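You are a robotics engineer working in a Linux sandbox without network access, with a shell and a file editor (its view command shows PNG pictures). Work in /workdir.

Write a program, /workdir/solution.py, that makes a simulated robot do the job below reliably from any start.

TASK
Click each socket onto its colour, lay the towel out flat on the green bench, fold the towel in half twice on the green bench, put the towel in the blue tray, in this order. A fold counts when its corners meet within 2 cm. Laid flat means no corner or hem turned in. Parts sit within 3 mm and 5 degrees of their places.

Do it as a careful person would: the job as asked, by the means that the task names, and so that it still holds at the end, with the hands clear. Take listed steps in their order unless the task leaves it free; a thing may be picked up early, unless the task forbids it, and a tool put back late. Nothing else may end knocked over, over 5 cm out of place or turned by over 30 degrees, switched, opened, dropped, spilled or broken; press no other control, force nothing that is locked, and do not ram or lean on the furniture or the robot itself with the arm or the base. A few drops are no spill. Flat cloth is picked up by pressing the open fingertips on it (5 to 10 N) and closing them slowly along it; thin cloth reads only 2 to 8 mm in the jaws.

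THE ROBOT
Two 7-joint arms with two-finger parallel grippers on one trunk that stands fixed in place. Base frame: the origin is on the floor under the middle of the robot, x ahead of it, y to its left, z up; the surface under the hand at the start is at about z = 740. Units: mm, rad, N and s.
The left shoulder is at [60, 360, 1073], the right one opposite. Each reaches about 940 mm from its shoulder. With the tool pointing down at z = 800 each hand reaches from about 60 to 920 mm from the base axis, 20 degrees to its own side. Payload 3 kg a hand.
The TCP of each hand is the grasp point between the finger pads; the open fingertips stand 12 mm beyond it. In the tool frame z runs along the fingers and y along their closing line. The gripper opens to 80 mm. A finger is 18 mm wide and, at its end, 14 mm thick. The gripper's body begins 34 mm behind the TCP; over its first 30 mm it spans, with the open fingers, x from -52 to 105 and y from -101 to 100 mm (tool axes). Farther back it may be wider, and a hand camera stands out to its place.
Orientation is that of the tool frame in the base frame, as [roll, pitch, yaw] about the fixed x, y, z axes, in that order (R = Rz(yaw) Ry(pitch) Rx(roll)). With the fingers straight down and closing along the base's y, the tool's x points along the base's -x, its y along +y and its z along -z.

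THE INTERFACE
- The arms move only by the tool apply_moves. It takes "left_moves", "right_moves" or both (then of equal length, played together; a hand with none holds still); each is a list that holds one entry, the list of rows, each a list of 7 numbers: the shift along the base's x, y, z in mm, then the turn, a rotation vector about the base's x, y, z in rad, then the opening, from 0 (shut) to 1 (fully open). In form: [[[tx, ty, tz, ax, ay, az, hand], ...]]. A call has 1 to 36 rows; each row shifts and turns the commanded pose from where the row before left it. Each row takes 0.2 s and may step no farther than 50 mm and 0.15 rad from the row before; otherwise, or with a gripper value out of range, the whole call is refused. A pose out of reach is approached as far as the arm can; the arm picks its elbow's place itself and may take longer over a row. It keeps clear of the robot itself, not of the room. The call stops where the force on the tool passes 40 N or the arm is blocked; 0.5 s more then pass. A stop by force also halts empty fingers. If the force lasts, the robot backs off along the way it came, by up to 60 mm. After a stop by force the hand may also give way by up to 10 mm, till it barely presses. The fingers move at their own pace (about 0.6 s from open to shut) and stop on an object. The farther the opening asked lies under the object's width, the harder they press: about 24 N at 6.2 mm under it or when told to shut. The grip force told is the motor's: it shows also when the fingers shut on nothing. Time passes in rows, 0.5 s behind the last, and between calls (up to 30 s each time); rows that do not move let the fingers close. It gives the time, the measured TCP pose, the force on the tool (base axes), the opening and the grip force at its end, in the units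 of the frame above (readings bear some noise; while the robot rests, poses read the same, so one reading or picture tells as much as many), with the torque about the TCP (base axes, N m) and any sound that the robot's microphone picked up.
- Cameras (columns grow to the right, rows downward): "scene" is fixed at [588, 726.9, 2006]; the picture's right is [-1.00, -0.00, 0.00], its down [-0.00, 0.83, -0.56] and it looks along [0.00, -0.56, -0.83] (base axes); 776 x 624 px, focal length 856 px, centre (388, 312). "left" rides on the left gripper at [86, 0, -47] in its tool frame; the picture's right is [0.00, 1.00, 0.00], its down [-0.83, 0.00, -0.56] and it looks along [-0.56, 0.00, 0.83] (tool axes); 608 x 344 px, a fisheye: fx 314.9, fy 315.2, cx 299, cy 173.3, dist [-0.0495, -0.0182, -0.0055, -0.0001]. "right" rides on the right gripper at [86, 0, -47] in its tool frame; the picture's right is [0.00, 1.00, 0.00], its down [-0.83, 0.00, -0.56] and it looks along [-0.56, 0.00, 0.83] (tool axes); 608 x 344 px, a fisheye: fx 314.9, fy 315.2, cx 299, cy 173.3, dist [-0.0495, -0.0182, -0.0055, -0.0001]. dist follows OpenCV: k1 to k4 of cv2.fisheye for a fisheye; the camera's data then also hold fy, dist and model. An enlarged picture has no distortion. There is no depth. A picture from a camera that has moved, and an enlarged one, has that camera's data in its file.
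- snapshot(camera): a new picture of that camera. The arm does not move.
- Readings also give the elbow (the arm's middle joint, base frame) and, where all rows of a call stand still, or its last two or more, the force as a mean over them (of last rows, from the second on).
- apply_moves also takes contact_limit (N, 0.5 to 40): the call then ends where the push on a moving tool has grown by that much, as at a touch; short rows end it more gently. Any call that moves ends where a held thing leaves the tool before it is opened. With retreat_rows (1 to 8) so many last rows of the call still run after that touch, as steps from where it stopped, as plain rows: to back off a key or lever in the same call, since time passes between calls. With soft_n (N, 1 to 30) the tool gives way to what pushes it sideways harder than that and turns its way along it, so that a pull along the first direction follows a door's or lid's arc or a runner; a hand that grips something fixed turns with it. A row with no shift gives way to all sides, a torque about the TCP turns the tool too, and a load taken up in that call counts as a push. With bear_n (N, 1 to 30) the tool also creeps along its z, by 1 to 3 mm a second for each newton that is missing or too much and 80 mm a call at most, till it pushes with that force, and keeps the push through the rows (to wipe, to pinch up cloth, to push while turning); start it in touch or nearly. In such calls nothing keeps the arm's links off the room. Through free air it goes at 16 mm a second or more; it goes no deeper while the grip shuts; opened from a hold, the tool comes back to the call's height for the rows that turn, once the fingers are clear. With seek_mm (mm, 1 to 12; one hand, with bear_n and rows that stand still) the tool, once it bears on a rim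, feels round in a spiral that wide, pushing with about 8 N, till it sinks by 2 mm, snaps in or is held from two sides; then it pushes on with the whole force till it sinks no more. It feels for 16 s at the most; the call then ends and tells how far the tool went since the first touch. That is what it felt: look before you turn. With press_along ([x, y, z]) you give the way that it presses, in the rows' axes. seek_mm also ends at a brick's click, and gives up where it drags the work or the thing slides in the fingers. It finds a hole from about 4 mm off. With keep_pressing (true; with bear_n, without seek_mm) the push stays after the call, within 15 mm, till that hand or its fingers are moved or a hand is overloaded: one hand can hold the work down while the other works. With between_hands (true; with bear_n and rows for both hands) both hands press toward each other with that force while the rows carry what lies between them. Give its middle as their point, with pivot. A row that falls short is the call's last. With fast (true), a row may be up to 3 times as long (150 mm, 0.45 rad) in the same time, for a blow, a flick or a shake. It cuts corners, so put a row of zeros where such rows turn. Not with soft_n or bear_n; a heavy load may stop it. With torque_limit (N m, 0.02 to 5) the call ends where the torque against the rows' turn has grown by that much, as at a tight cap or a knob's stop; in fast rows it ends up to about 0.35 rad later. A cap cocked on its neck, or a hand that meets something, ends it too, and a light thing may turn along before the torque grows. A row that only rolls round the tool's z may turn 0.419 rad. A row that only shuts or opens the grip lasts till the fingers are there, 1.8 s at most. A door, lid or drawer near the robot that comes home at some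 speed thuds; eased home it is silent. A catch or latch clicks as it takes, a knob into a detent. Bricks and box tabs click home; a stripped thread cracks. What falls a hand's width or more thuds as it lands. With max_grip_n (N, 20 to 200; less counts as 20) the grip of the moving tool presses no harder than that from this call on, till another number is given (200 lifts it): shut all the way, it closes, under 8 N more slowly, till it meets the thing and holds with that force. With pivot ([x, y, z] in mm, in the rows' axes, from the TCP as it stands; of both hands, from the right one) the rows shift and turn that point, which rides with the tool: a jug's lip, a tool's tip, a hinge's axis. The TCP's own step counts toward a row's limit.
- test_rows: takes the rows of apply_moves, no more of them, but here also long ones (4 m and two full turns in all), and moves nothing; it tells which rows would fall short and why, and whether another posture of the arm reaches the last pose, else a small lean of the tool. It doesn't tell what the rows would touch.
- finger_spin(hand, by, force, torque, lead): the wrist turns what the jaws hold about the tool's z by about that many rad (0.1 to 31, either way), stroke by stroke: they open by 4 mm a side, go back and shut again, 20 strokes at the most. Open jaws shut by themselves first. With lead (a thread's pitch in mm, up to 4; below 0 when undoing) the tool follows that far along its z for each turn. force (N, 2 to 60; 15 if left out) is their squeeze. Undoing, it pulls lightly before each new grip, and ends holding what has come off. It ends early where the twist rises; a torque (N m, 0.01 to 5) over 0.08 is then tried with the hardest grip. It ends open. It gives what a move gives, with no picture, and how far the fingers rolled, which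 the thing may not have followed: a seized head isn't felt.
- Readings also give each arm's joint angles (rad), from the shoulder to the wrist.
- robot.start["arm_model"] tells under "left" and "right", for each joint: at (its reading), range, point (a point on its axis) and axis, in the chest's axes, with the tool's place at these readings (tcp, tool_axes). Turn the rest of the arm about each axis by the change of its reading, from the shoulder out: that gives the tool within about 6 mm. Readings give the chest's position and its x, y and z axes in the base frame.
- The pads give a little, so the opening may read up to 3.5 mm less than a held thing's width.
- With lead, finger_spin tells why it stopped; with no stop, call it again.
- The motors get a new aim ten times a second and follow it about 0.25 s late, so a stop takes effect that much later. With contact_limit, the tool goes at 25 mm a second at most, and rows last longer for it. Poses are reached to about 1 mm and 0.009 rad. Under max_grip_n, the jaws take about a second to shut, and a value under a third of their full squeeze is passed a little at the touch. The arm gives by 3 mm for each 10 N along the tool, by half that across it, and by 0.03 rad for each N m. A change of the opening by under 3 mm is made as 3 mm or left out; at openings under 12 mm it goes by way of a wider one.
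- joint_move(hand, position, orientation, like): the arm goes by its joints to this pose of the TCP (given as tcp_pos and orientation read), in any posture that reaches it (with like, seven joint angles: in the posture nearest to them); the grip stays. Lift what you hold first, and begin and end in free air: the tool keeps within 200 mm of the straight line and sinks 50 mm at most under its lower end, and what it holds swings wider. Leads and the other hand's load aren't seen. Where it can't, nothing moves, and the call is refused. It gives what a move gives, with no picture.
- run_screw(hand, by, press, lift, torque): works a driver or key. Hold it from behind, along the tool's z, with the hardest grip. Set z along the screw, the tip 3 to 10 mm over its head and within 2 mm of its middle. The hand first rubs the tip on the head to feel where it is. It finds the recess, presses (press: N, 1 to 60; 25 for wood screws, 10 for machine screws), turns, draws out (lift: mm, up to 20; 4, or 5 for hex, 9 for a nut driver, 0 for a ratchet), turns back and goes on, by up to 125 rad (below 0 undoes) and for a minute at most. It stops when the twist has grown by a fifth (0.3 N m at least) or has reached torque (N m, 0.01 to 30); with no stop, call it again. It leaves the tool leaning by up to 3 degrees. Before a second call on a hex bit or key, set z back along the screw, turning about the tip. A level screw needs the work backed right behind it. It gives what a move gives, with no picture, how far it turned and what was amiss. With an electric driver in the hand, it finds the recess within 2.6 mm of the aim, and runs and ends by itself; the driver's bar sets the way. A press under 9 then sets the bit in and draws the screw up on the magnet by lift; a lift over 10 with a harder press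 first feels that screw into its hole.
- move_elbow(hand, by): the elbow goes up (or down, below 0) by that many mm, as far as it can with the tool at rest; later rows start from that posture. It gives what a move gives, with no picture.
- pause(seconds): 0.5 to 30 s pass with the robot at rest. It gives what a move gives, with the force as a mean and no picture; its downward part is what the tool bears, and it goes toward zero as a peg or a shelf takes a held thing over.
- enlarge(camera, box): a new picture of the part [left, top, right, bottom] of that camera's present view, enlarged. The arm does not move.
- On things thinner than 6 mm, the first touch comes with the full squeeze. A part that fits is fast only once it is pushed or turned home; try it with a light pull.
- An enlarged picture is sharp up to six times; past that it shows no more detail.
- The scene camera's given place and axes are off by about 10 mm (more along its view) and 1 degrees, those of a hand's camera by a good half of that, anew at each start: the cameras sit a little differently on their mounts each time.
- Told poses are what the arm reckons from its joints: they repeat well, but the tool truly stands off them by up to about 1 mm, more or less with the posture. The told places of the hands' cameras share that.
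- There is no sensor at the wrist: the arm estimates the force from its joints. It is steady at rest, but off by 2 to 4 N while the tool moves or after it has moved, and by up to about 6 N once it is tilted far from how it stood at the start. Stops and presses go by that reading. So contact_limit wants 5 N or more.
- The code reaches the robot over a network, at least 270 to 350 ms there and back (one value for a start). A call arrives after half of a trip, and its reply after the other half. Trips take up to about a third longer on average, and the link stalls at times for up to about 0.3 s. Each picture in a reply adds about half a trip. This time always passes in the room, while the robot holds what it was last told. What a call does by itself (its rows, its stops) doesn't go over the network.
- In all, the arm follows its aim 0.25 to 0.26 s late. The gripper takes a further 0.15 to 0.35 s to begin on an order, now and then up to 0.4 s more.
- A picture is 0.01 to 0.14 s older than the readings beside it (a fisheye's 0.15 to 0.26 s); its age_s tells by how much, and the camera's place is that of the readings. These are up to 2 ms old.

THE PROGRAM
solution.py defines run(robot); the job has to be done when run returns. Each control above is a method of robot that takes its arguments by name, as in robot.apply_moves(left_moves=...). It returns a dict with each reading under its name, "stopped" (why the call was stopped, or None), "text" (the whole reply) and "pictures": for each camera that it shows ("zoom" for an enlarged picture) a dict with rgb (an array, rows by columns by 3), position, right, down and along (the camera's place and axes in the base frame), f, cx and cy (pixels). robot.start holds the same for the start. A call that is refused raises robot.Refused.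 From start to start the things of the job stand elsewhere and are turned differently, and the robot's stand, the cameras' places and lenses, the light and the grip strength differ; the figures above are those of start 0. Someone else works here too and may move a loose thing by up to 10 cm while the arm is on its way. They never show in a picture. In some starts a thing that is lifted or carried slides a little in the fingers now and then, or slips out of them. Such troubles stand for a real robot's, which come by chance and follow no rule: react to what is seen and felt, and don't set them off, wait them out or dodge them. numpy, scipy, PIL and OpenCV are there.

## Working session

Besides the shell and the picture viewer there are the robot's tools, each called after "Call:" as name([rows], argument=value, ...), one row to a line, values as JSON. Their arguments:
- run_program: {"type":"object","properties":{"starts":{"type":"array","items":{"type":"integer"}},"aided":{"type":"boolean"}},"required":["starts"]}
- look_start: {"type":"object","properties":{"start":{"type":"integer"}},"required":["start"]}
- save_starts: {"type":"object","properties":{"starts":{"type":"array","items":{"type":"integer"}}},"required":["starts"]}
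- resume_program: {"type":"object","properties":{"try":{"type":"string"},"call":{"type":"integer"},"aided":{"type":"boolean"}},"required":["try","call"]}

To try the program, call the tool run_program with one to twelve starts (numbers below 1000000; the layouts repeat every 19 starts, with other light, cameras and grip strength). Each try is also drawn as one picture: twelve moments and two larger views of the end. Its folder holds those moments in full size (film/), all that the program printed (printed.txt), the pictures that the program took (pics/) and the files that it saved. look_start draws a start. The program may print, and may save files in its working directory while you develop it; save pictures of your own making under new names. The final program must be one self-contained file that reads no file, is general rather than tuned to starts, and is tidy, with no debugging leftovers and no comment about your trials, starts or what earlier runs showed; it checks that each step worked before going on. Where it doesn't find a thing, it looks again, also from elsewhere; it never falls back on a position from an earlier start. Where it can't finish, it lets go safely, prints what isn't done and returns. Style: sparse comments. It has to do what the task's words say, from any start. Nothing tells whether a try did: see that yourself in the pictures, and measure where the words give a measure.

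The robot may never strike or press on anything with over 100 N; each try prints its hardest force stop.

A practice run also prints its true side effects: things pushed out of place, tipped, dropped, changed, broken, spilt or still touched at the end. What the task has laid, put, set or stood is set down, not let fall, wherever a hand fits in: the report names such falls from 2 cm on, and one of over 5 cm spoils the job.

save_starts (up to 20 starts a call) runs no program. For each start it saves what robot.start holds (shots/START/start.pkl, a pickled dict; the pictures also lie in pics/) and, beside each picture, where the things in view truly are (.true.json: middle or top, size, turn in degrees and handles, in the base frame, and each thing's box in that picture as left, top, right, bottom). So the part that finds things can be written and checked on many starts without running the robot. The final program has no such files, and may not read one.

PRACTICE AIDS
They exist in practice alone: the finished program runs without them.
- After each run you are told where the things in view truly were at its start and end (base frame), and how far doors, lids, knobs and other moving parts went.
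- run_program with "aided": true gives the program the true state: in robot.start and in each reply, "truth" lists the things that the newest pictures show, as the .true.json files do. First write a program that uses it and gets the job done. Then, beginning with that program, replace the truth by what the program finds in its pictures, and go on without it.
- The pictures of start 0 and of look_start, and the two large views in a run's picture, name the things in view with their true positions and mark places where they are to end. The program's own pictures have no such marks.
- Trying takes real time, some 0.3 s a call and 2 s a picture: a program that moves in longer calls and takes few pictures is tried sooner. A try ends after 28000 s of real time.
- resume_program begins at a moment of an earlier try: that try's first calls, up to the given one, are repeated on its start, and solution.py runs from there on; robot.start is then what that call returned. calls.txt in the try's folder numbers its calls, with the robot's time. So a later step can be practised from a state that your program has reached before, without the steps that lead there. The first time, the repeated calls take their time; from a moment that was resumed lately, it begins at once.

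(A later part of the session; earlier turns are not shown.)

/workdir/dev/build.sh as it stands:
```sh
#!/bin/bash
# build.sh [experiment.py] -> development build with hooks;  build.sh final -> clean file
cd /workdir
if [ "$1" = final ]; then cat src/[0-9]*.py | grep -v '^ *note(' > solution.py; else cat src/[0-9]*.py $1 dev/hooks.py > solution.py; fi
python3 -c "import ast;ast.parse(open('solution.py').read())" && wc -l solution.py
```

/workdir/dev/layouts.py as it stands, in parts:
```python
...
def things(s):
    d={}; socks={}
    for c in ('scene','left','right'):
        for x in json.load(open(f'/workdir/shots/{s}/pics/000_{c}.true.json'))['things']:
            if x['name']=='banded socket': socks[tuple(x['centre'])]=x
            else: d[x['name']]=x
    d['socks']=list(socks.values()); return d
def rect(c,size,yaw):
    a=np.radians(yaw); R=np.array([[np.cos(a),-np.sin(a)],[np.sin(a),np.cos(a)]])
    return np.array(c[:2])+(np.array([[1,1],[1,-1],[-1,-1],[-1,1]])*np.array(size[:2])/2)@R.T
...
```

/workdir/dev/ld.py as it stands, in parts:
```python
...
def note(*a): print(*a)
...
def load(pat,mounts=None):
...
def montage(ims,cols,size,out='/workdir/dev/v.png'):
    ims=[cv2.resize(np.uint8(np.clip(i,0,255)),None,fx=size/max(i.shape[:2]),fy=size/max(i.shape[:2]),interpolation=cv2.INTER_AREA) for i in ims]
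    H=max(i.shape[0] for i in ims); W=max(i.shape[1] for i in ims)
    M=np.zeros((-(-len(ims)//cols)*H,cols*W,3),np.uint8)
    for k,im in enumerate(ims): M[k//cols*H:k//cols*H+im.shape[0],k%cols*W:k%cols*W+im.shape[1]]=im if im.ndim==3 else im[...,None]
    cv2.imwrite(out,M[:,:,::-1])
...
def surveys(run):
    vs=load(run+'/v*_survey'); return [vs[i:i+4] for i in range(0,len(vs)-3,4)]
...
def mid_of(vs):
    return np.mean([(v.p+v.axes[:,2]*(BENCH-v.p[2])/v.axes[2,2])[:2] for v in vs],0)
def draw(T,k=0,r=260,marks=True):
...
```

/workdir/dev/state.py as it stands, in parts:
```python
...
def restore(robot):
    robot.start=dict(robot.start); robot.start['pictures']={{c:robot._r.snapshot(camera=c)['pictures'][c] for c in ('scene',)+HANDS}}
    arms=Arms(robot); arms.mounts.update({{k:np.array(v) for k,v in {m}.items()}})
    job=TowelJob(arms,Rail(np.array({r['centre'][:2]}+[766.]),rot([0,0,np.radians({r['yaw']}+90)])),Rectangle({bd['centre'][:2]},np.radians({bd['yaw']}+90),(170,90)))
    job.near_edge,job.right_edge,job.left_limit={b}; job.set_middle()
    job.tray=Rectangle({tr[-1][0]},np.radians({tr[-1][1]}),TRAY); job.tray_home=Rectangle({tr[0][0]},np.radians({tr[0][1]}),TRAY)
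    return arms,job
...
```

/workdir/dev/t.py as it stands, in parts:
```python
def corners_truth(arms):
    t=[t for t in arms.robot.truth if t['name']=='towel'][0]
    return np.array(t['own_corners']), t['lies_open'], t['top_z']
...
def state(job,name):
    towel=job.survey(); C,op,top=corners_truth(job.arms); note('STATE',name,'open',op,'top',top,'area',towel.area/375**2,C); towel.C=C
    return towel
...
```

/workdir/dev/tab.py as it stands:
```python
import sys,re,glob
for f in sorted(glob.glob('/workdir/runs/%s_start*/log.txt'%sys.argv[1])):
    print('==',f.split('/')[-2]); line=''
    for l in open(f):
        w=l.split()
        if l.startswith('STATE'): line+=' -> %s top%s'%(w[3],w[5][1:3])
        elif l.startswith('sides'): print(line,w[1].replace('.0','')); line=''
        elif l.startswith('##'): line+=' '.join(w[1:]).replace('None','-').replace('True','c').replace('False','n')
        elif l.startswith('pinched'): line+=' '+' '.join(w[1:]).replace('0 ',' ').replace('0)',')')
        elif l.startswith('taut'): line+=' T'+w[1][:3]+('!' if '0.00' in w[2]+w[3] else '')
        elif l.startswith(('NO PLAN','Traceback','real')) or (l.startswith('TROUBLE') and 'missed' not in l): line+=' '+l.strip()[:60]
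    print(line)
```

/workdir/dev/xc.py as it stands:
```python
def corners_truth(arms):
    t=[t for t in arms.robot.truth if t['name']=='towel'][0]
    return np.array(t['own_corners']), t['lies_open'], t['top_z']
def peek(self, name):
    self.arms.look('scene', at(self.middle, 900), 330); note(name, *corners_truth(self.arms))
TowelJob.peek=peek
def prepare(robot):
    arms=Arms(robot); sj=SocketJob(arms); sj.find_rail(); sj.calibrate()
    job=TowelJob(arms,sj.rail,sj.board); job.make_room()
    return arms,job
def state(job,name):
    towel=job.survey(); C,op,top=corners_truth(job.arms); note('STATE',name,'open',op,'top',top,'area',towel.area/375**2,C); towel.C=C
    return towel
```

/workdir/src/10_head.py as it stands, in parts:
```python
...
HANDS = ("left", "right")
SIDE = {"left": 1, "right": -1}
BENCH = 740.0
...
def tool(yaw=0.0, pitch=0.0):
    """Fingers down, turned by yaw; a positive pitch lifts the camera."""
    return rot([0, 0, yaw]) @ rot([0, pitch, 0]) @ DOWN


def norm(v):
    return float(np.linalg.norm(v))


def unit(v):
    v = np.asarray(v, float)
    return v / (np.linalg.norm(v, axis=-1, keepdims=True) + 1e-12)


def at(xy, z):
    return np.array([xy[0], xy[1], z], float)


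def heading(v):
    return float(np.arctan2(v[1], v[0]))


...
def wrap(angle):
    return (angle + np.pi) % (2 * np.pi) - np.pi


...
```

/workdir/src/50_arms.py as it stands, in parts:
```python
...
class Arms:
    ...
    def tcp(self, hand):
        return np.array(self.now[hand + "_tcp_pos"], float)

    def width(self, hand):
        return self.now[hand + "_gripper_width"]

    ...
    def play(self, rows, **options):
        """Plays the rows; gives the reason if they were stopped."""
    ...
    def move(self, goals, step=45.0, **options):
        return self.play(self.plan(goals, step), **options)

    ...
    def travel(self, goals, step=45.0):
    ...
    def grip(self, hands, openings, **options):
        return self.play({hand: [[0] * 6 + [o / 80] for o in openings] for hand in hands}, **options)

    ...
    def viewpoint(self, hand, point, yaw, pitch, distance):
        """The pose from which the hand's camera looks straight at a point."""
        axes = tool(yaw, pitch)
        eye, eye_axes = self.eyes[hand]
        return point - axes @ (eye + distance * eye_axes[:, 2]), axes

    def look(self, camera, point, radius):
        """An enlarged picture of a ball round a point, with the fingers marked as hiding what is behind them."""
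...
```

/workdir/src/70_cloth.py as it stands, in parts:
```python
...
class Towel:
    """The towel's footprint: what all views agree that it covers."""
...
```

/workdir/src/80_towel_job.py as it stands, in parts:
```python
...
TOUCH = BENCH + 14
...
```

```bash
cd /workdir; python3 - <<'E'
import sys; sys.path.insert(0,'dev')
from layouts import things, rect
import numpy as np
for s in range(19):
    d=things(s); b=d['green bench']; t=d['blue tray']; r=d['socket rail']; bd=d['socket board']; tw=d['towel']
    T=rect(t['centre'],t['size'],t['yaw']); R=rect(r['centre'],r['size'],r['yaw']); B=rect(bd['centre'],bd['size'],bd['yaw'])
    oth=[k for k in d if k not in('socks','green bench','blue tray','towel tray','socket rail','socket board','towel')]
    print(s,'near',b['top'][0]-405,'right',b['top'][1]-640,'left',b['top'][1]+640,'tray',t['centre'][:2],t['yaw']+90,'traymaxy %.0f'%T[:,1].max(),'railminy %.0f'%min(R[:,1].min(),B[:,1].min()),'railx %.0f-%.0f'%(R[:,0].min(),R[:,0].max()),'towel',tw['centre'][:2],tw['lies_open'],[(k,d[k].get('centre')) for k in oth])
E
python3 dev/tab.py 016 | head -120
```

```text
0 near 265.0 right -800.0 left 480.0 tray [487.0, -468.0] 6.0 traymaxy -325 railminy 76 railx 347-675 towel [445.0, -216.0] 0.29 []
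1 near 265.0 right -800.0 left 480.0 tray [443.0, -479.0] -12.0 traymaxy -325 railminy 40 railx 344-672 towel [481.0, -207.0] 0.3 []
2 near 265.0 right -800.0 left 480.0 tray [447.0, -415.0] -1.0 traymaxy -283 railminy 22 railx 407-737 towel [466.0, -168.0] 0.28 []
3 near 265.0 right -800.0 left 480.0 tray [505.0, -515.0] -4.0 traymaxy -376 railminy 80 railx 302-628 towel [434.0, -137.0] 0.21 []
4 near 365.0 right -650.0 left 630.0 tray [612.0, -366.0] -7.0 traymaxy -221 railminy 202 railx 405-733 towel [607.0, -27.0] 0.25 []
== 016_start12
 -> 0.29 top05 [115,117,217,155]
diag28 0 drag 10 - 3 n c 1 (2.0 0.0) -> 0.31 top00 [132,130,219,157]
diag28 0 drag 10 - 3 n c 1 (7.0 0.0) -> 0.32 top97 [128,139,220,162]
diag38 0 drag 25 - 3 n c -1 (2.2 2.2) T219 -> 0.63 top77 [125,225,285,270]
diag38 4 drag 10 0 3 n c 1 (6.2 2.2) T241 -> 0.69 top73 [188,235,371,283]
diag28 0 back 10 - 2 n c -1 (7.2 2.4) T447 -> 0.36 top72 [214,318,311,255]
diag38 4 back 25 3 2 c n 1 (2.2 3.2) T271 -> 0.82 top63 [318,287,323,349]
x24 4 back 25 3 2 c n 1 (2.4 0.0) -> 0.84 top63 [321,286,326,361]
 NO PLAN -> 0.84 top63 [321,286,326,361]
diag38 4 back 25 3 2 c n 1 (2.0 4.0) T283 -> 0.87 top76 [319,282,347,363]
x15 4 drag 25 0 - c n -1 (1.6 2.4) T361 -> 0.92 top59 [329,251,372,359]
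diag20 4 drag 10 3 2 c n 1 (0.0 2.4) -> 0.92 top59 [332,255,366,362]
diag20 0 back 25 3 2 c n 1 (0.0 2.4) -> 0.92 top58 [332,258,365,367]
diag38 4 drag 10 3 2 c n 1 (0.0 2.6) -> 0.92 top58 [333,259,359,357]
diag38 4 back 25 3 2 c n 1 (2.2 2.8) T299 -> 0.93 top58 [338,325,339,352]
 real time 1214.72
== 016_start13
 -> 0.26 top13 [121,152,186,127]
tip 4 drag 25 - 3 n c 1 (2.4 2.9) T451 -> 0.48 top77 [240,309,327,292]
diag38 4 back 25 2 - c n -1 (2.6 3.2) T312 -> 0.75 top70 [290,343,300,232]
x15 0 drag 10 2 1 c c 1 (1.9 2.5) T338 -> 0.91 top58 [331,356,346,348]
diag28 4 back 10 2 1 n n 1 (2.5 0.0) -> 0.90 top58 [327,349,342,352]
x15 4 drag 10 2 1 n c 1 (2.6 2.8) T344 -> 0.94 top60 [319,364,351,371]
y24 4 drag 10 2 1 n n 1 (2.0 0.0) -> 0.92 top59 [327,347,362,370]
tip 0 back 25 2 1 c c 1 (2.1 2.8) T340 -> 0.94 top60 [321,348,323,372]
x15 4 drag 25 3 0 n n -1 (2.8 2.3) T349 -> 0.86 top64 [311,365,310,347]
x24 4 back 10 2 1 n n 1 (2.1 0.0) -> 0.88 top58 [298,368,306,355]
tip 0 back 10 2 1 n c 1 (5.1 2.9) T332 -> 0.91 top56 [309,355,313,369]
diag28 4 back 10 3 0 n n -1 (0.0 2.4) -> 0.91 top56 [311,363,332,364]
y24 4 back 10 3 0 n n -1 (0.0 0.0) -> 0.92 top55 [318,363,330,367]
diag38 0 drag 25 2 1 n n 1 (2.5 0.0) -> 0.90 top55 [310,360,320,370]
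diag38 0 drag 25 2 1 c n 1 (2.5 0.0) -> 0.90 top53 [311,357,322,371]
 real time 1055.03
== 016_start15
 -> 0.25 top10 [129,115,236,137]
diag28 4 drag 25 2 3 c c -1 (2.5 2.2) T318 -> 0.82 top71 [301,361,327,265]
x24 4 drag 10 1 2 c n -1 (1.8 10.4) T335 -> 0.91 top59 [286,317,286,367]
diag28 0 drag 25 - 2 n c 1 (2.2 2.2) T481 -> 0.50 top54 [353,366,362,371]
tip 4 drag 10 3 2 n n -1 (2.9 3.2) T312 -> 0.50 top56 [355,348,339,362]
diag38 0 back 25 0 1 n n -1 TROUBLE a hand did not get through: out of reach -> 0.50 top56 [355,348,339,362]
diag38 4 back 10 0 1 n n -1 TROUBLE a hand did not get through: out of reach -> 0.50 top56 [355,348,339,362]
diag28 4 drag 25 1 2 n n -1 (0.0 12.2) -> 0.50 top60 [356,361,356,358]
diag38 4 drag 10 0 3 n n -1 TROUBLE a hand did not get through: out of reach -> 0.50 top60 [356,361,356,358]
diag38 4 back 25 1 2 n n -1 (3.6 4.7) T290 -> 0.84 top69 [321,346,316,371]
diag28 4 drag 10 0 3 n c 1 (2.5 0.0) -> 0.84 top66 [323,354,332,360]
diag28 0 drag 25 0 3 n c 1 (2.2 0.0) -> 0.87 top64 [330,356,344,351]
diag38 4 drag 25 0 3 n c 1 (2.5 0.0) -> 0.89 top63 [325,362,357,349]
diag38 4 back 10 0 3 n c 1 (2.5 2.2) T268 -> 0.81 top74 [299,289,316,355]
x24 0 back 10 0 3 c c 1 (1.4 2.5) T317 -> 0.95 top54 [355,367,349,350]
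 real time 1080.07
== 016_start17
 -> 0.25 top13 [124,115,219,126]
diag38 0 drag 10 - 3 n c 1 (4.6 2.8) T348 -> 0.38 top89 [262,55,339,333]
diag38 0 drag 25 0 3 c n -1 (2.0 2.8) T277 -> 0.63 top84 [362,138,362,285]
diag38 0 back 25 1 0 c c -1 (6.8 7.6) T491! -> 0.27 top89 [293,318,96,74]
 NO PLAN -> 0.27 top89 [293,318,96,74]
 NO PLAN -> 0.27 top89 [293,318,96,74]
 NO PLAN -> 0.27 top89 [293,318,96,74]
 NO PLAN -> 0.27 top89 [293,318,96,74]
 NO PLAN -> 0.27 top89 [293,318,96,74]
 NO PLAN -> 0.27 top89 [293,318,96,74]
 NO PLAN -> 0.27 top89 [293,318,96,74]
 NO PLAN -> 0.27 top89 [293,318,96,74]
 NO PLAN -> 0.27 top89 [293,318,96,74]
 NO PLAN -> 0.27 top89 [293,318,96,74]
 NO PLAN -> 0.27 top89 [293,318,96,74]
 real time 695.20
== 016_start4
 -> 0.25 top04 [113,101,205,123]
diag28 0 drag 25 2 3 n c -1 (3.3 0.0) -> 0.27 top97 [105,122,244,130]
diag28 4 back 10 2 3 n c -1 (2.4 2.4) T320! -> 0.29 top84 [163,340,284,78]
tip 4 drag 25 2 - n n -1 (3.0 2.7) T370 -> 0.83 top64 [351,315,316,280]
diag20 4 drag 25 - 0 n c 1 TROUBLE a hand did not get through: stopped in row 15 (right -> 0.83 top64 [351,315,316,280]
diag28 0 drag 25 - 0 n c 1 TROUBLE a hand did not get through: stopped in row 15 (right -> 0.83 top64 [351,315,316,280]
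diag38 0 back 25 - 0 n c 1 (0.0 2.7) -> 0.82 top62 [347,314,320,280]
tip 0 back 10 2 0 n n -1 TROUBLE a hand did not get through: stopped in row 18 (right -> 0.82 top62 [347,315,320,280]
tip 0 drag 25 - 0 n n 1 TROUBLE a hand did not get through: stopped in row 18 (right -> 0.82 top62 [347,315,320,280]
diag28 0 back 10 - 0 n n 1 (0.0 2.4) -> 0.83 top62 [346,316,321,280]
tip 4 back 10 - 0 n n -1 TROUBLE a hand did not get through: stopped in row 18 (right -> 0.83 top61 [346,316,320,281]
diag38 4 drag 10 2 - n n 1 (2.4 0.0) -> 0.82 top61 [349,317,310,290]
diag38 4 drag 10 2 - n n 1 (2.4 0.0) -> 0.82 top61 [350,311,315,290]
tip 4 back 25 - 0 n n 1 TROUBLE a hand did not get through: stopped in row 18 (right -> 0.82 top61 [350,311,315,290]
tip 0 back 10 - 0 n n 1 TROUBLE a hand did not get through: stopped in row 1 (right  -> 0.82 top61 [350,311,315,290]
 real time 726.20
== 016_start8
 -> 0.25 top09 [103,108,236,137]
diag38 0 back 25 2 3 n c -1 (3.5 2.1) T283 -> 0.37 top3. [263,135,219,324]
 NO PLAN -> 0.37 top3. [263,135,219,324]
 NO PLAN -> 0.37 top3. [263,135,219,324]
 NO PLAN -> 0.37 top3. [263,135,219,324]
 NO PLAN -> 0.37 top3. [263,135,219,324]
 NO PLAN -> 0.37 top3. [263,135,219,324]
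 NO PLAN -> 0.37 top3. [263,135,219,324]
 NO PLAN -> 0.37 top3. [263,135,219,324]
 NO PLAN -> 0.37 top3. [263,135,219,324]
 NO PLAN -> 0.37 top3. [263,135,219,324]
 NO PLAN -> 0.37 top3. [263,135,219,324]
 NO PLAN -> 0.37 top3. [263,135,219,324]
 NO PLAN -> 0.37 top3. [263,135,219,324]
 NO PLAN -> 0.37 top3. [263,135,219,324]
 real time 537.60
== 016_start9
 -> 0.22 top15 [115,112,193,115]
diag28 4 drag 25 - 3 n c 1 (1.6 0.0) -> 0.23 top03 [116,120,212,119]
tip 4 drag 10 - - n n 1 (1.9 2.5) T466 -> 0.62 top67 [231,344,368,310]
diag38 4 drag 10 2 3 c c -1 (2.5 2.5) T304 -> 0.93 top58 [372,367,352,324]
tip 4 back 10 1 0 c n 1 (2.5 5.3) T336 -> 0.87 top60 [345,340,370,280]
y24 4 drag 25 2 3 c c -1 (9.0 1.6) T307 -> 0.88 top74 [319,306,339,305]
diag28 0 back 25 2 3 c c -1 (2.5 0.0) -> 0.88 top75 [319,307,352,309]
tip 4 drag 10 2 3 c c -1 (1.9 2.5) T334 -> 0.93 top53 [370,319,358,327]
y24 0 back 25 2 3 n n -1 (2.2 0.0) -> 0.90 top59 [368,328,339,333]
 NO PLAN -> 0.90 top59 [368,328,339,333]
diag38 0 back 10 2 3 c c -1 (2.5 2.2) T286 -> 0.91 top60 [370,315,339,323]
tip 0 drag 10 1 0 n n 1 (2.8 1.9) T344 -> 0.92 top58 [356,327,373,330]
tip 4 back 25 2 3 c c -1 (1.9 1.9) T339 -> 0.92 top56 [371,311,356,319]
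y24 4 back 25 2 3 n n -1 (2.5 1.9) T306 -> 0.89 top62 [372,318,321,302]
diag20 4 drag 25 1 0 n n 1 (0.0 2.2) -> 0.92 top55 [359,330,343,312]
 real time 1174.19Traceback (most recent call last):
  File "<stdin>", line 5, in <module>
KeyError: 'blue tray'
```

```bash
cd /workdir; python3 - <<'E'
import sys; sys.path.insert(0,'dev')
from layouts import things, rect
import numpy as np
for s in range(19):
    d=things(s); b=d['green bench']; t=d.get('blue tray'); r=d['socket rail']; bd=d['socket board']; tw=d['towel']
    if t is None: t=dict(d['towel tray']); t['centre']=t['top']; t['size']=[260,260]
    T=rect(t['centre'],t['size'],t['yaw']); R=rect(r['centre'],r['size'],r['yaw']); B=rect(bd['centre'],bd['size'],bd['yaw'])
    print(s,'near',b['top'][0]-405,'R',b['top'][1]-640,'tray',t['centre'][:2],t['yaw']+90,'ty %.0f'%T[:,1].max(),'raily %.0f'%min(R[:,1].min(),B[:,1].min()),'x %.0f-%.0f'%(R[:,0].min(),R[:,0].max()),'towel',tw['centre'][:2],tw['lies_open'], b['yaw'])
E
```

```text
0 near 265.0 R -800.0 tray [487.0, -468.0] 6.0 ty -325 raily 76 x 347-675 towel [445.0, -216.0] 0.29 -90.0
1 near 265.0 R -800.0 tray [443.0, -479.0] -12.0 ty -325 raily 40 x 344-672 towel [481.0, -207.0] 0.3 -90.0
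2 near 265.0 R -800.0 tray [447.0, -415.0] -1.0 ty -283 raily 22 x 407-737 towel [466.0, -168.0] 0.28 -90.0
3 near 265.0 R -800.0 tray [505.0, -515.0] -4.0 ty -376 raily 80 x 302-628 towel [434.0, -137.0] 0.21 -90.0
4 near 365.0 R -650.0 tray [612.0, -366.0] -7.0 ty -221 raily 202 x 405-733 towel [607.0, -27.0] 0.25 -90.0
5 near 365.0 R -750.0 tray [606.0, -496.0] -21.0 ty -328 raily 116 x 399-727 towel [517.0, -169.0] 0.22 -90.0
6 near 315.0 R -750.0 tray [485.0, -439.0] -4.0 ty -300 raily 88 x 375-703 towel [516.0, -120.0] 0.27 -90.0
7 near 365.0 R -750.0 tray [578.0, -475.0] -27.0 ty -300 raily 104 x 392-722 towel [534.0, -50.0] 0.21 -90.0
8 near 315.0 R -750.0 tray [496.0, -450.0] -6.0 ty -307 raily 127 x 366-694 towel [508.0, -52.0] 0.25 -90.0
9 near 315.0 R -750.0 tray [498.0, -428.0] -5.0 ty -287 raily 130 x 352-678 towel [526.0, -78.0] 0.22 -90.0
10 near 265.0 R -750.0 tray [431.0, -357.0] 3.0 ty -220 raily 55 x 421-749 towel [466.0, -118.0] 0.28 -90.0
11 near 315.0 R -800.0 tray [461.0, -510.0] 1.0 ty -378 raily 73 x 422-752 towel [523.0, -182.0] 0.31 -90.0
12 near 365.0 R -650.0 tray [566.0, -374.0] 34.0 ty -194 raily 230 x 402-728 towel [560.0, 15.0] 0.29 -90.0
13 near 365.0 R -650.0 tray [568.0, -329.0] -14.0 ty -171 raily 228 x 403-731 towel [610.0, -14.0] 0.26 -90.0
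14 near 265.0 R -800.0 tray [475.0, -482.0] 4.0 ty -343 raily 93 x 317-643 towel [420.0, -139.0] 0.31 -90.0
15 near 315.0 R -750.0 tray [551.0, -476.0] -7.0 ty -331 raily 132 x 346-674 towel [521.0, -100.0] 0.25 -90.0
16 near 265.0 R -700.0 tray [472.0, -396.0] -25.0 ty -223 raily 163 x 286-616 towel [513.0, -98.0] 0.26 -90.0
17 near 315.0 R -650.0 tray [560.0, -373.0] 10.0 ty -222 raily 214 x 340-668 towel [555.0, -10.0] 0.25 -90.0
18 near 265.0 R -800.0 tray [496.0, -483.0] 27.0 ty -308 raily 80 x 302-628 towel [517.0, -145.0] 0.24 -90.0
```

```bash
cd /workdir; python3 - <<'E'
exec(open('dev/ld.py').read())
ims=[]
for run,ks in (('016_start13',(2,3,4)),('016_start9',(1,4,6))):
    P=load(run+'/v*_peek'); S=surveys(run)
    for k in ks:
        v=P[k]; ims.append(v.img)
        n=int(os.path.basename(v.name)[1:4]); vs=[s for s in S if int(os.path.basename(s[0].name)[1:4])>n][0]
        ims.append(draw(Towel(vs,mid_of(vs)),1,r=230))
montage(ims,4,400)
E
```

```text
(no output)
```

View /workdir/dev/v.png

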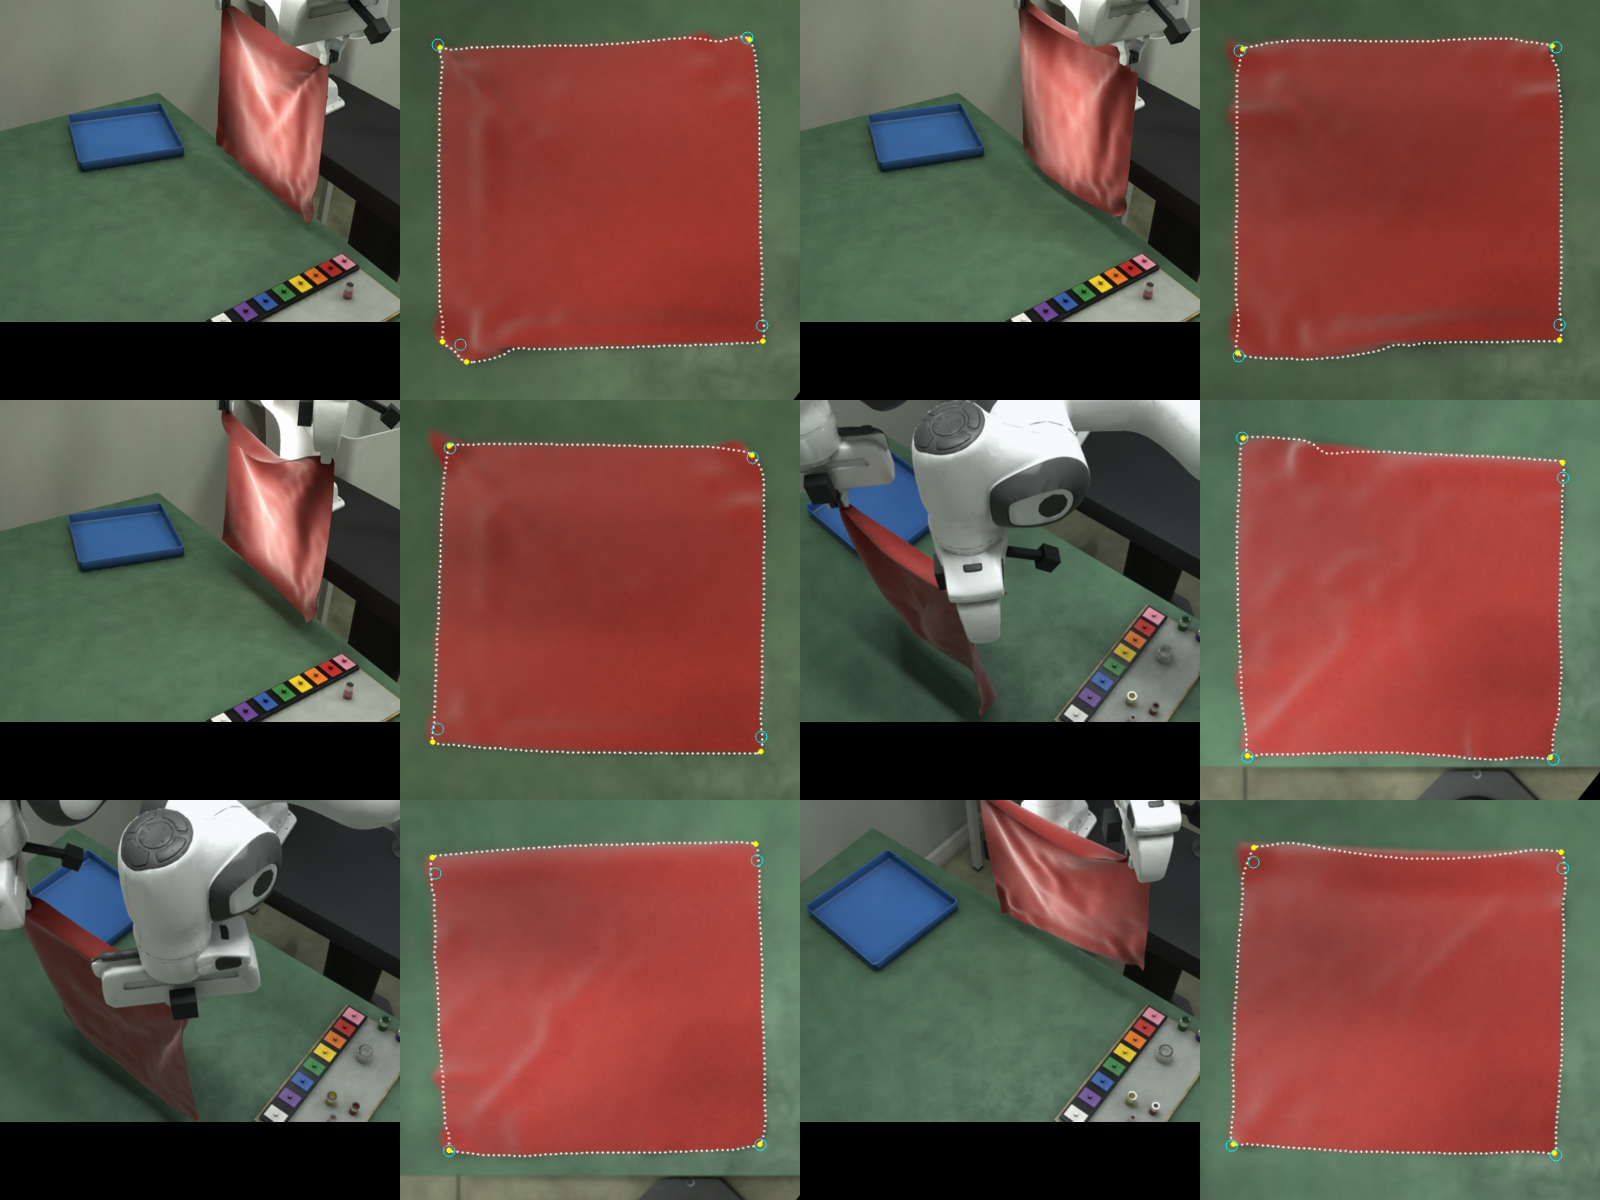

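```bash
cd /workdir; for r in 13 9; do grep -A14 -E '^taut' runs/016_start$r/log.txt | grep -E '^(taut|hang|STATE)' | cut -c1-200 | sed 's/\.0//g'; done; grep -E '^bench' runs/016_start*/log.txt runs/012_start*/log.txt
```

```text
taut 4510 (2.50 2.90)
hang [[449,7,886],[416,152,1098],[356,-13,909],[414,-245,1107]] 0.28 11280
STATE 1 open 0.48 top 7770 area 0.46 [[579,-4,741],[773,137,763],[511,-26,741],[773,-222,741]]
taut 312.40 (2.50 3.20)
hang [[694,-135,838],[813,110,805],[726,130,1121],[743,-179,1077]] 0.13 11280
STATE 2 open 0.75 top 7700 area 0.74 [[594,-169,741],[713,96,741],[372,135,743],[362,-165,741]]
taut 338.70 (1.90 2.20)
hang [[404,-242,775],[415,-211,1110],[415,141,1128],[402,121,758]] 0.12 11280
STATE 3 open 0.91 top 7580 area 0.92 [[461,-230,741],[792,-213,741],[784,143,752],[439,117,741]]
taut 344.20 (2.50 2.90)
hang [[400,-215,773],[417,-210,1119],[417,150,1127],[404,142,794]] 09 11310
STATE 5 open 0.94 top 7600 area 0.94 [[476,-216,741],[795,-212,741],[791,152,752],[440,153,741]]
taut 3400 (2.40 2.80)
hang [[389,-241,786],[415,-187,1111],[415,130,1124],[407,123,764]] 0.19 11270
STATE 7 open 0.94 top 7600 area 0.93 [[481,-216,741],[802,-206,741],[813,142,760],[490,156,741]]
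taut 349.70 (2.70 2.30)
hang [[757,-206,1094],[771,-201,799],[804,156,797],[765,130,1109]] 0.14 11260
STATE 8 open 0.86 top 7640 area 0.88 [[407,-215,741],[718,-209,741],[725,156,746],[416,132,743]]
taut 332.10 (1.90 2.90)
hang [[382,-218,782],[415,-192,1115],[419,130,1115],[394,142,806]] 0.18 11290
STATE 10 open 0.91 top 7560 area 0.91 [[491,-211,741],[800,-205,741],[813,150,750],[500,158,750]]
taut 466.70 (1.90 2.50)
hang [[427,-115,921],[387,79,1114],[315,-139,866],[340,-385,1118]] 0.34 11320
STATE 2 open 0.62 top 7670 area 0.62 [[593,-108,741],[732,77,762],[463,-137,741],[737,-383,741]]
taut 304.11 (2.20 2.20)
hang [[689,-292,774],[780,27,795],[690,45,1119],[691,-294,1128]] 0.11 11280
STATE 3 open 0.93 top 7580 area 0.92 [[638,-319,741],[684,50,741],[317,44,744],[314,-308,741]]
taut 336.40 (2.50 2.20)
hang [[354,-298,1111],[362,37,1114],[318,46,781],[313,-322,800]] 0.17 11270
STATE 4 open 0.87 top 7600 area 0.87 [[713,-299,741],[730,46,741],[391,24,741],[436,-343,741]]
taut 307.71 (2.50 1.60)
hang [[704,-307,802],[718,14,766],[696,16,1109],[739,-285,1093]] 0.18 11260
STATE 5 open 0.88 top 7740 area 0.87 [[647,-290,741],[635,29,750],[329,34,741],[342,-305,741]]
taut 334.60 (1.90 2.50)
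hang [[736,-311,769],[749,45,786],[727,39,1113],[725,-290,1113]] 0.16 11290
STATE 7 open 0.93 top 7530 area 0.94 [[668,-296,741],[653,74,745],[334,58,746],[341,-300,741]]
taut 286.30 (2.80 2.20)
hang [[700,-286,781],[695,43,824],[691,35,1112],[689,-289,1121]] 0.15 11300
STATE 10 open 0.91 top 7600 area 0.90 [[627,-321,741],[622,49,748],[307,33,741],[304,-306,740]]
taut 344.20 (2.80 1.90)
hang [[353,-303,1111],[357,47,1122],[316,92,809],[357,-270,777]] 0.14 11250
STATE 11 open 0.92 top 7580 area 0.92 [[715,-302,741],[722,54,748],[396,79,741],[385,-294,741]]
taut 339.50 (1.90 1.90)
hang [[748,-306,776],[711,53,807],[719,31,1112],[720,-283,1111]] 0.16 11250
STATE 12 open 0.92 top 7560 area 0.93 [[652,-297,741],[632,73,747],[321,56,741],[333,-300,741]]
taut 306.10 (2.50 1.90)
hang [[689,-313,805],[691,45,818],[697,15,1112],[729,-277,1091]] 0.14 11270
STATE 13 open 0.89 top 7620 area 0.90 [[643,-315,741],[640,57,747],[323,31,753],[342,-289,741]]
runs/016_start12/log.txt:bench 355.00 -656.00 234.00 83.47
runs/016_start13/log.txt:bench 355.00 -659.00 226.58 111.59
runs/016_start15/log.txt:bench 298.00 -758.00 127.58 50.87
runs/016_start17/log.txt:bench 298.00 -659.00 213.23 74.60
runs/016_start4/log.txt:bench 355.00 -659.00 189.23 101.87
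runs/016_start8/log.txt:bench 232.00 -758.00 130.94 72.88
runs/016_start9/log.txt:bench 301.00 -758.00 129.00 94.84
runs/012_start0/log.txt:bench 250.00 -809.00 78.05 107.87
runs/012_start12/log.txt:bench 355.00 -659.00 234.00 83.47
runs/012_start2/log.txt:bench 253.00 -809.00 23.78 203.25
runs/012_start4/log.txt:bench 355.00 -659.00 189.23 101.87
runs/012_start7/log.txt:bench 352.00 -761.00 104.58 104.85
runs/012_start8/log.txt:bench 301.00 -761.00 130.94 72.88
```

```bash
cd /workdir; grep -B22 -A2 -E '^STATE 5' runs/016_start13/log.txt | cut -c1-220; head -5 runs/016_start13/calls.txt | cut -c1-200; sed -n '158,175p' runs/016_start13/calls.txt | cut -c1-150; cat dev/xr.py; grep -c . runs/016_start13/calls.txt
```

```text
## x15 4 drag 10 2 1 False True 1
  #116 t=255 13  (l [768.9,124.7,765.2] (-1 0 0) 39.60 0) (r [782.5,-196.0,766.6] (0 0 -1) 39.90 0)  
  #117 t=257 3 {'contact_limit': 9} (l [768.8,126.5,755.7] (0 0 0) 39.60 0) (r [781.9,-196.8,754.7] (0 0 0) 39.90 0)  
  #118 t=262 9 {'bear_n': 6} (l [769.1,125.6,753.4] (0 0 6) 2.60 24) (r [782.8,-195.9,753.9] (1 1 5) 2.80 33)  
()
pinched (2.60 2.80)
  #119 t=264 10  (l [579.8,110.1,1120.6] (1 0 -1) 2.60 24) (r [579.3,-167.9,1119.8] (2 1 0) 2.90 33)  
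  #120 t=267 22 {'contact_limit': 5} (l [579.7,144.0,1122.3] (-1 -2 0) 2.50 24) (r [578.4,-200.2,1121.0] (0 4 0) 2.90 33) stopped in row 9 (right hand): the force on the tool changed by as much as was asked; the commande
taut 344.20 (2.50 2.90)
  #121 t=270 4  (l [416.2,139.8,1125.0] (0 0 0) 2.50 24) (r [416.3,-196.3,1125.6] (-1 1 0) 2.90 33)  
  #122 v043_peek scene
hang [[400.0,-215.0,773.0],[417.0,-210.0,1119.0],[417.0,150.0,1127.0],[404.0,142.0,794.0]] 0.09 1131.00
  #123 t=275 18  (l [773.2,138.5,761.9] (-1 0 -1) 2.50 24) (r [774.3,-195.4,761.6] (0 0 1) 2.90 33)  
  #124 t=276 2 {'contact_limit': 9} (l [773.7,138.8,756.4] (-1 1 0) 2.50 24) (r [773.5,-196.0,756.3] (0 1 1) 2.90 33)  
  #125 t=280 7 {'bear_n': 4} (l [774.0,138.7,753.6] (-1 2 5) 40.30 0) (r [774.4,-195.7,753.8] (0 0 4) 39.60 0)  
  #126 t=282 6  (l [773.2,138.3,856.9] (0 -1 0) 40.20 0) (r [773.6,-196.0,858.3] (0 0 -1) 39.70 0)  
  #127 t=285 10  (l [719.4,112.1,1106.9] (-1 2 -1) 80.00 0) (r [458.9,-182.5,1105.0] (1 0 0) 79.70 0)  
  #128 v044_survey left
  #129 v045_survey right
  #130 t=289 12  (l [455.8,125.0,1107.0] (0 1 0) 80.00 0) (r [718.8,-167.0,1106.9] (-1 1 0) 79.70 0)  
  #131 v046_survey left
  #132 v047_survey right
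STATE 5 open 0.94 top 760.00 area 0.94 [[476.0,-216.0,741.0],[795.0,-212.0,741.0],[791.0,152.0,752.0],[440.0,153.0,741.0]]
sides [319.0,364.0,351.0,371.0] ((1 1.96) (2 2.01) (3 1.83))
## y24 4 drag 10 2 1 False False 1
1 2.1 s apply_moves
2 2.4 s enlarge
3 2.9 s enlarge
4 6.6 s apply_moves
5 10.5 s apply_moves
158 358.4 s apply_moves
159 358.7 s enlarge
160 359.2 s enlarge
161 363.4 s apply_moves
162 363.7 s enlarge
163 364.2 s enlarge
164 368.5 s apply_moves
165 369.9 s apply_moves
166 374.0 s apply_moves
167 376.6 s apply_moves
168 378.9 s apply_moves
169 381.4 s apply_moves
170 381.7 s enlarge
171 387.1 s apply_moves
172 388.3 s apply_moves
173 391.7 s apply_moves
174 393.5 s apply_moves
175 396.4 s apply_moves

def restore(robot):
    robot.start=dict(robot.start); robot.start['pictures']={c:robot._r.snapshot(camera=c)['pictures'][c] for c in ('scene',)+HANDS}
    arms=Arms(robot); arms.mounts.update({k:np.array(v) for k,v in {'left': [-0.34701465845672397, 0.6890718410657414, 10.480323466432644, 0.008062357878165758, -0.008102846412320366, 0.00683331479538677], 'right': [-3.456523964327882, 2.435856582726887, 0.9156805740200861, -0.0033624801664986197, 0.0005182806279244311, 0.0008556665811389696]}.items()})
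    job=TowelJob(arms,Rail(np.array([530.0, 171.0]+[766.]),rot([0,0,np.radians(-86.0+90)])),Rectangle([526.0, 229.0],np.radians(-86.0+90),(170,90)))
    job.near_edge,job.right_edge,job.left_limit=[301.0, -761.0, 130.94]; job.set_middle()
    job.tray=Rectangle([499.0,-524.9],np.radians(-6.00),TRAY); job.tray_home=Rectangle([499.0,-449.1],np.radians(-6.00),TRAY)
    return arms,job

266
```

```bash
cd /workdir; python3 dev/state.py 016_start13 > dev/xr.py; cat > dev/x6.py <<'E'
def tr(arms,name,pic=True):
    arms.look('scene', at(JOB.middle, 760), 300); C,op,top=corners_truth(arms)
    note('TR',name,'open',op,'top',top,C,np.round(np.linalg.norm(C[:,:2]-np.roll(C[:,:2],-1,0),axis=1))); return C
def touch(arms,poses,opening):
    arms.travel({h: [(at(arms.tcp(h), max(arms.tcp(h)[2], BENCH + 70)),), (at(p, BENCH + 70), axes, opening), (at(p, TOUCH + 10),)] for h, (p, axes) in poses.items()})
    arms.move({h: (at(p, TOUCH + 1),) for h, (p, _) in poses.items()}, step=5, contact_limit=9)
def slide(arms,poses,shifts,force=5,opening=30,step=10):
    touch(arms,poses,opening)
    n=int(np.ceil(max(norm(s) for s in shifts.values())/step))
    arms.play({h:[[0]*6+[opening/80]]*2+[[*(np.array(shifts[h])/n),0,0,0,0,opening/80]]*n for h in poses},bear_n=force)
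    arms.move({h:(at(arms.tcp(h),BENCH+70),) for h in poses},step=25)
def sides(C,far):
    k=np.argsort(C[:,0]); k=k[2:] if far else k[:2]; k=k[np.argsort(-C[k,1])]
    return dict(zip(HANDS,C[k,:2]))
def run(robot):
    global JOB
    arms,job=restore(robot); JOB=job
    C=tr(arms,'start')
    N=sides(C,False)
    slide(arms,{h:(N[h]+[12,-SIDE[h]*40],tool(0)) for h in HANDS},{h:(-65,0) for h in HANDS}); C=tr(arms,'back')
    F=sides(C,True)
    slide(arms,{h:(F[h]+[-22,-SIDE[h]*40],tool(0)) for h in HANDS},{h:(50,0) for h in HANDS}); C=tr(arms,'fwd50')
    F=sides(C,True)
    slide(arms,{h:(F[h]+[-22,-SIDE[h]*40],tool(0)) for h in HANDS},{h:(40,0) for h in HANDS}); C=tr(arms,'fwd90')
    state(job,'a')
    N=sides(C,False)
    slide(arms,{h:(N[h]+[20,-SIDE[h]*40],tool(0)) for h in HANDS},{h:(-35,0) for h in HANDS}); C=tr(arms,'back')
    for a,b in (('left','right'),('right','left')):
        P={a:sides(C,True)[a],b:sides(C,False)[b]}; m=C[:,:2].mean(0)
        slide(arms,{h:(P[h]+55*unit(m-P[h]),tool(wrap(2*heading(m-P[h]))/2)) for h in HANDS},{h:-60*unit(m-P[h]) for h in HANDS},force=3,opening=0,step=8); C=tr(arms,'diag')
    state(job,'b')
E
cat dev/xc.py dev/xr.py dev/x6.py > dev/t.py; dev/build.sh dev/t.py
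```

```text
1473 solution.py
```

Call:
resume_program(try="016_start13", call=132, aided=true)

```text
start 13: the program ran to its end; ended at 366 s after 46 calls; force stops 0; side effects: towel tray was pushed out of place; picture: runs/017_start13/film.png
truly, at the start (base frame, mm): socket rail middle [567.0, 266.0, 763.0], turned -88.0 degrees; banded socket middle [473.0, 328.0, 768.0], turned -43.0 degrees; banded socket middle [581.0, 314.0, 768.0], turned -178.0 degrees; banded socket middle [732.0, 360.0, 768.0], turned -90.0 degrees; banded socket middle [666.0, 349.0, 768.0], turned 136.0 degrees; banded socket middle [592.0, 442.0, 750.0], turned -162.0 degrees; banded socket middle [548.0, 406.0, 768.0], turned 83.0 degrees; banded socket middle [673.0, 403.0, 768.0], turned -176.0 degrees; banded socket middle [487.0, 453.0, 754.0], turned -169.0 degrees; towel middle [610.0, -14.0, 761.0], its own corners [[638.0, -51.0, 741.0], [716.0, 42.0, 744.0], [564.0, 52.0, 741.0], [540.0, -132.0, 741.0]], 26% lying open; green bench top [770.0, -10.0, 740.0], turned -90.0 degrees; towel tray top [568.0, -329.0, 744.0], turned -104.0 degrees; blue tray middle [568.0, -329.0, 755.0], turned -104.0 degrees; socket board middle [565.0, 324.0, 746.0], turned -88.0 degrees
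truly, at the end (base frame, mm): socket rail middle [567.0, 266.0, 763.0], turned -88.0 degrees; banded socket middle [473.0, 328.0, 768.0], turned -43.0 degrees; banded socket middle [611.0, 392.0, 768.0], turned -177.0 degrees; banded socket middle [732.0, 360.0, 768.0], turned -90.0 degrees; banded socket middle [666.0, 349.0, 768.0], turned 136.0 degrees; banded socket middle [592.0, 442.0, 750.0], turned -162.0 degrees; banded socket middle [548.0, 406.0, 768.0], turned 83.0 degrees; banded socket middle [673.0, 403.0, 768.0], turned -176.0 degrees; banded socket middle [487.0, 453.0, 754.0], turned -169.0 degrees; towel middle [614.0, 11.0, 741.0], its own corners [[438.0, -167.0, 741.0], [796.0, -178.0, 741.0], [789.0, 183.0, 748.0], [430.0, 196.0, 741.0]], 92% lying open; green bench top [770.0, -10.0, 740.0], turned -90.0 degrees; towel tray top [567.0, -441.0, 744.0], turned -104.0 degrees; socket board middle [565.0, 324.0, 746.0], turned -88.0 degrees
```

```bash
cd /workdir; d=$(ls -d runs/* | tail -1); echo $d; grep -vE 'v[0-9]+_|t=[0-9]+ [0-9]+  \(|contact_limit' $d/log.txt | cut -c1-220 | sed 's/\.0\b//g'
```

```text
runs/017_start13
TR start open 0.94 top 760.00 [[476,-216,741],[795,-212,741],[791,152,752],[440,153,741]] [319,364,351,371]
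  #4 t=300 9 {'bear_n': 5} (l [387.2,113.1,754] (1 1 5) 29.60 0) (r [423.1,-176.2,754.3] (1 -1 4) 29.60 0)  
TR back open 0.97 top 759.00 [[411,-216,741],[739,-214,741],[740,148,754],[376,152,741]] [328,362,364,370]
  #9 t=309 7 {'bear_n': 5} (l [768.5,107.1,753.7] (-3 2 7) 29.50 0) (r [767.8,-174.1,753.8] (-1 -1 7) 29.60 0)  
TR fwd50 open 0.99 top 759.00 [[457,-212,741],[791,-215,741],[793,149,750],[425,154,741]] [334,364,368,367]
  #14 t=316 6 {'bear_n': 5} (l [811.8,108,753.6] (-2 0 6) 29.50 0) (r [809.4,-174.3,754] (-1 0 6) 29.60 0)  
TR fwd90 open 0.99 top 748.00 [[461,-218,741],[832,-215,741],[833,150,748],[464,153,741]] [371,365,369,371]
STATE a open 0.99 top 748.00 area 1.00 [[461,-218,741],[832,-215,741],[833,150,748],[464,153,741]]
  #25 t=336 6 {'bear_n': 5} (l [449.6,112.4,753.9] (0 0 3) 29.50 0) (r [446.7,-177.4,753.9] (2 0 4) 30.40 0)  
TR back open 0.99 top 748.00 [[431,-217,741],[801,-214,741],[800,153,748],[431,153,741]] [370,367,369,370]
  #30 t=345 10 {'bear_n': 3} (l [803.3,155.9,753.7] (-3 -1 4) 0.00 26) (r [427.8,-219.9,754.2] (2 2 4) 0.00 24)  
TR diag open 0.90 top 750.00 [[453,-201,741],[799,-183,741],[826,181,748],[465,160,741]] [346,365,362,361]
  #35 t=354 10 {'bear_n': 3} (l [463,162.2,753.7] (2 -2 3) 0.00 26) (r [802.8,-185.8,754] (-3 2 3) 0.00 23)  
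TR diag open 0.92 top 751.00 [[438,-167,741],[796,-178,741],[789,183,748],[430,196,741]] [358,361,359,363]
STATE b open 0.92 top 751.00 area 0.92 [[438,-167,741],[796,-178,741],[789,183,748],[430,196,741]]
real time 607.93
```

```bash
cd /workdir; tail -52 runs/017_start13/calls.txt | head -32 | tr '\n' ';'; grep -B3 'TR back open 0.99' runs/017_start13/log.txt | cut -c1-100; python3 - <<'E'
exec(open('dev/ld.py').read())
ims=[]
for vs in surveys('017_start13'):
    T=Towel(vs,mid_of(vs)); ims+=[draw(T,1,r=230),draw(T,2,r=230,marks=False)]
montage(ims,4,400)
E
```

```text
127 284.7 s apply_moves;128 285.1 s enlarge;129 285.5 s enlarge;130 288.9 s apply_moves;131 289.2 s enlarge;132 289.7 s enlarge;133 290.1 s snapshot;134 290.6 s snapshot;135 291.1 s snapshot;136 291.5 s enlarge;137 296.5 s apply_moves;138 297.7 s apply_moves;139 300.3 s apply_moves;140 301.8 s apply_moves;141 302.1 s enlarge;142 305.4 s apply_moves;143 306.6 s apply_moves;144 308.8 s apply_moves;145 310.2 s apply_moves;146 310.6 s enlarge;147 312.3 s apply_moves;148 313.7 s apply_moves;149 315.8 s apply_moves;150 317.2 s apply_moves;151 317.5 s enlarge;152 322.3 s apply_moves;153 322.6 s enlarge;154 323.1 s enlarge;155 326.6 s apply_moves;156 326.9 s enlarge;157 327.3 s enlarge;158 332.5 s apply_moves;  #25 t=336 6 {'bear_n': 5} (l [449.6,112.4,753.9] (0 0 3) 29.50 0) (r [446.7,-177.4,753.9] (2 0 4) 
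  #26 t=337 3  (l [448.9,114.0,806.7] (-1 0 -1) 29.50 0) (r [445.7,-178.1,807.9] (0 0 0) 30.40 0)  
  #27 v009_tr scene
TR back open 0.99 top 748.00 [[431.0,-217.0,741.0],[801.0,-214.0,741.0],[800.0,153.0,748.0],[431.0,1
```

View /workdir/dev/v.png

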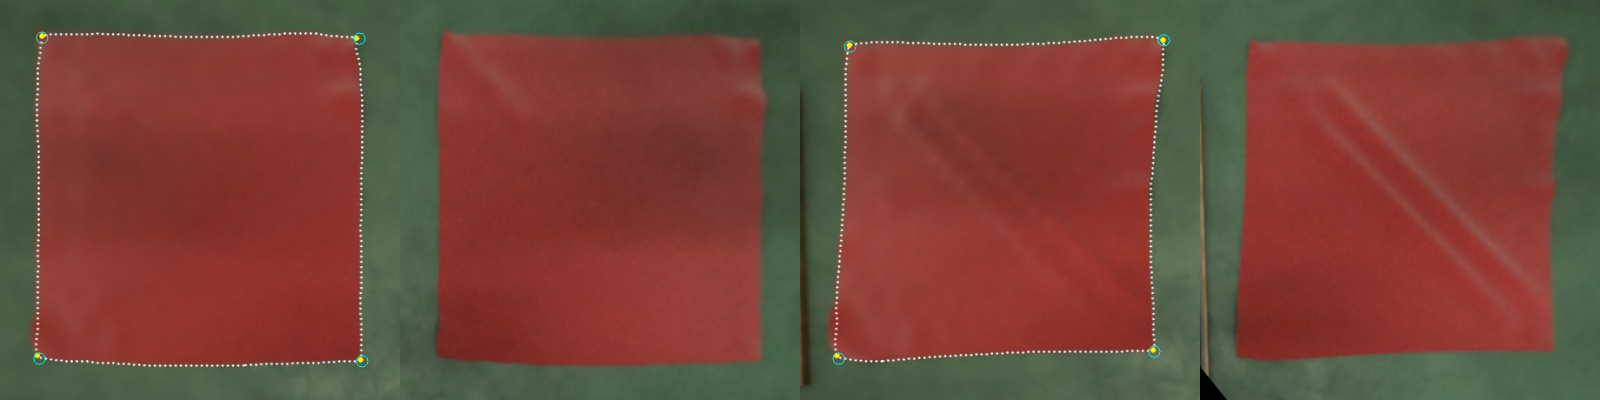

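```bash
cd /workdir; sed -n '1,/^def run/p' dev/x6.py | head -n -1 > dev/xp.py; cat >> dev/xp.py <<'E'
def pinch(arms,poses,opening,force=6):
    touch(arms,poses,opening)
    arms.grip(poses, [opening, *np.arange(opening, 0, -8), 0, 0, 0], bear_n=force)
    if min(arms.now[h + "_grip_force"] for h in poses) < 12: arms.grip(poses, [0] * 4)
    note("pinched", [arms.width(h) for h in poses])
def arc(a,b,end_z,rise=0.42,n=9):
    t=np.linspace(0,1,n+1)[1:]; D=norm(b[:2]-a[:2])
    s=(1-np.cos(np.pi*t))/2*0.5+t*0.5
    return [(at(a[:2]+(b[:2]-a[:2])*u, TOUCH+(end_z-TOUCH)*u+rise*D*np.sin(np.pi*u)),) for u in s]
def closeups(arms,pts,r=60):
    for h,p in pts.items():
        pp,axes=arms.viewpoint(h,at(p,745),-SIDE[h]*1.2,-0.1,190)
        arms.move({h:[(at(arms.tcp(h),BENCH+90),),(pp,axes,80)]}); arms.look(h,at(p,745),r)
    arms.move({h:(at(arms.tcp(h),BENCH+120),tool(0)) for h in pts})
E
cat > dev/x7.py <<'E'
def run(robot):
    global JOB
    arms,job=restore(robot); JOB=job
    C=tr(arms,'start')
    N=sides(C,False); F=sides(C,True)
    poses={'left':(F['left']+[-15,-15],tool(-1.571)),'right':(F['right']+[-15,15],tool(1.571))}
    pinch(arms,poses,40); tr(arms,'pinched')
    arms.move({h:arc(arms.tcp(h),N[h]+[35,-SIDE[h]*15],TOUCH+10) for h in HANDS}); tr(arms,'arrived')
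    for h in HANDS: arms.look(h,arms.tcp(h),55)
    arms.grip(HANDS,[30]); tr(arms,'opened')
    for h in HANDS: arms.look(h,arms.tcp(h),55)
    arms.move({'left':(arms.tcp('left')+[-55,0,-4],)},step=10)
    arms.move({h:(at(arms.tcp(h),BENCH+70),) for h in HANDS},step=25); C=tr(arms,'released')
    closeups(arms,N)
    state(job,'f1')
E
cat dev/xc.py dev/xr.py dev/xp.py dev/x7.py > dev/t.py; dev/build.sh dev/t.py; cat > dev/last.sh <<'E'
#!/bin/bash
cd /workdir; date; d=$(ls -d runs/* | tail -1); echo $d; grep -vE '^  #[0-9]+ v[0-9]+_|\) +$' $d/log.txt | cut -c1-${1:-200} | sed 's/\.0\b//g'
E
chmod +x dev/last.sh
```

```text
1485 solution.py
```

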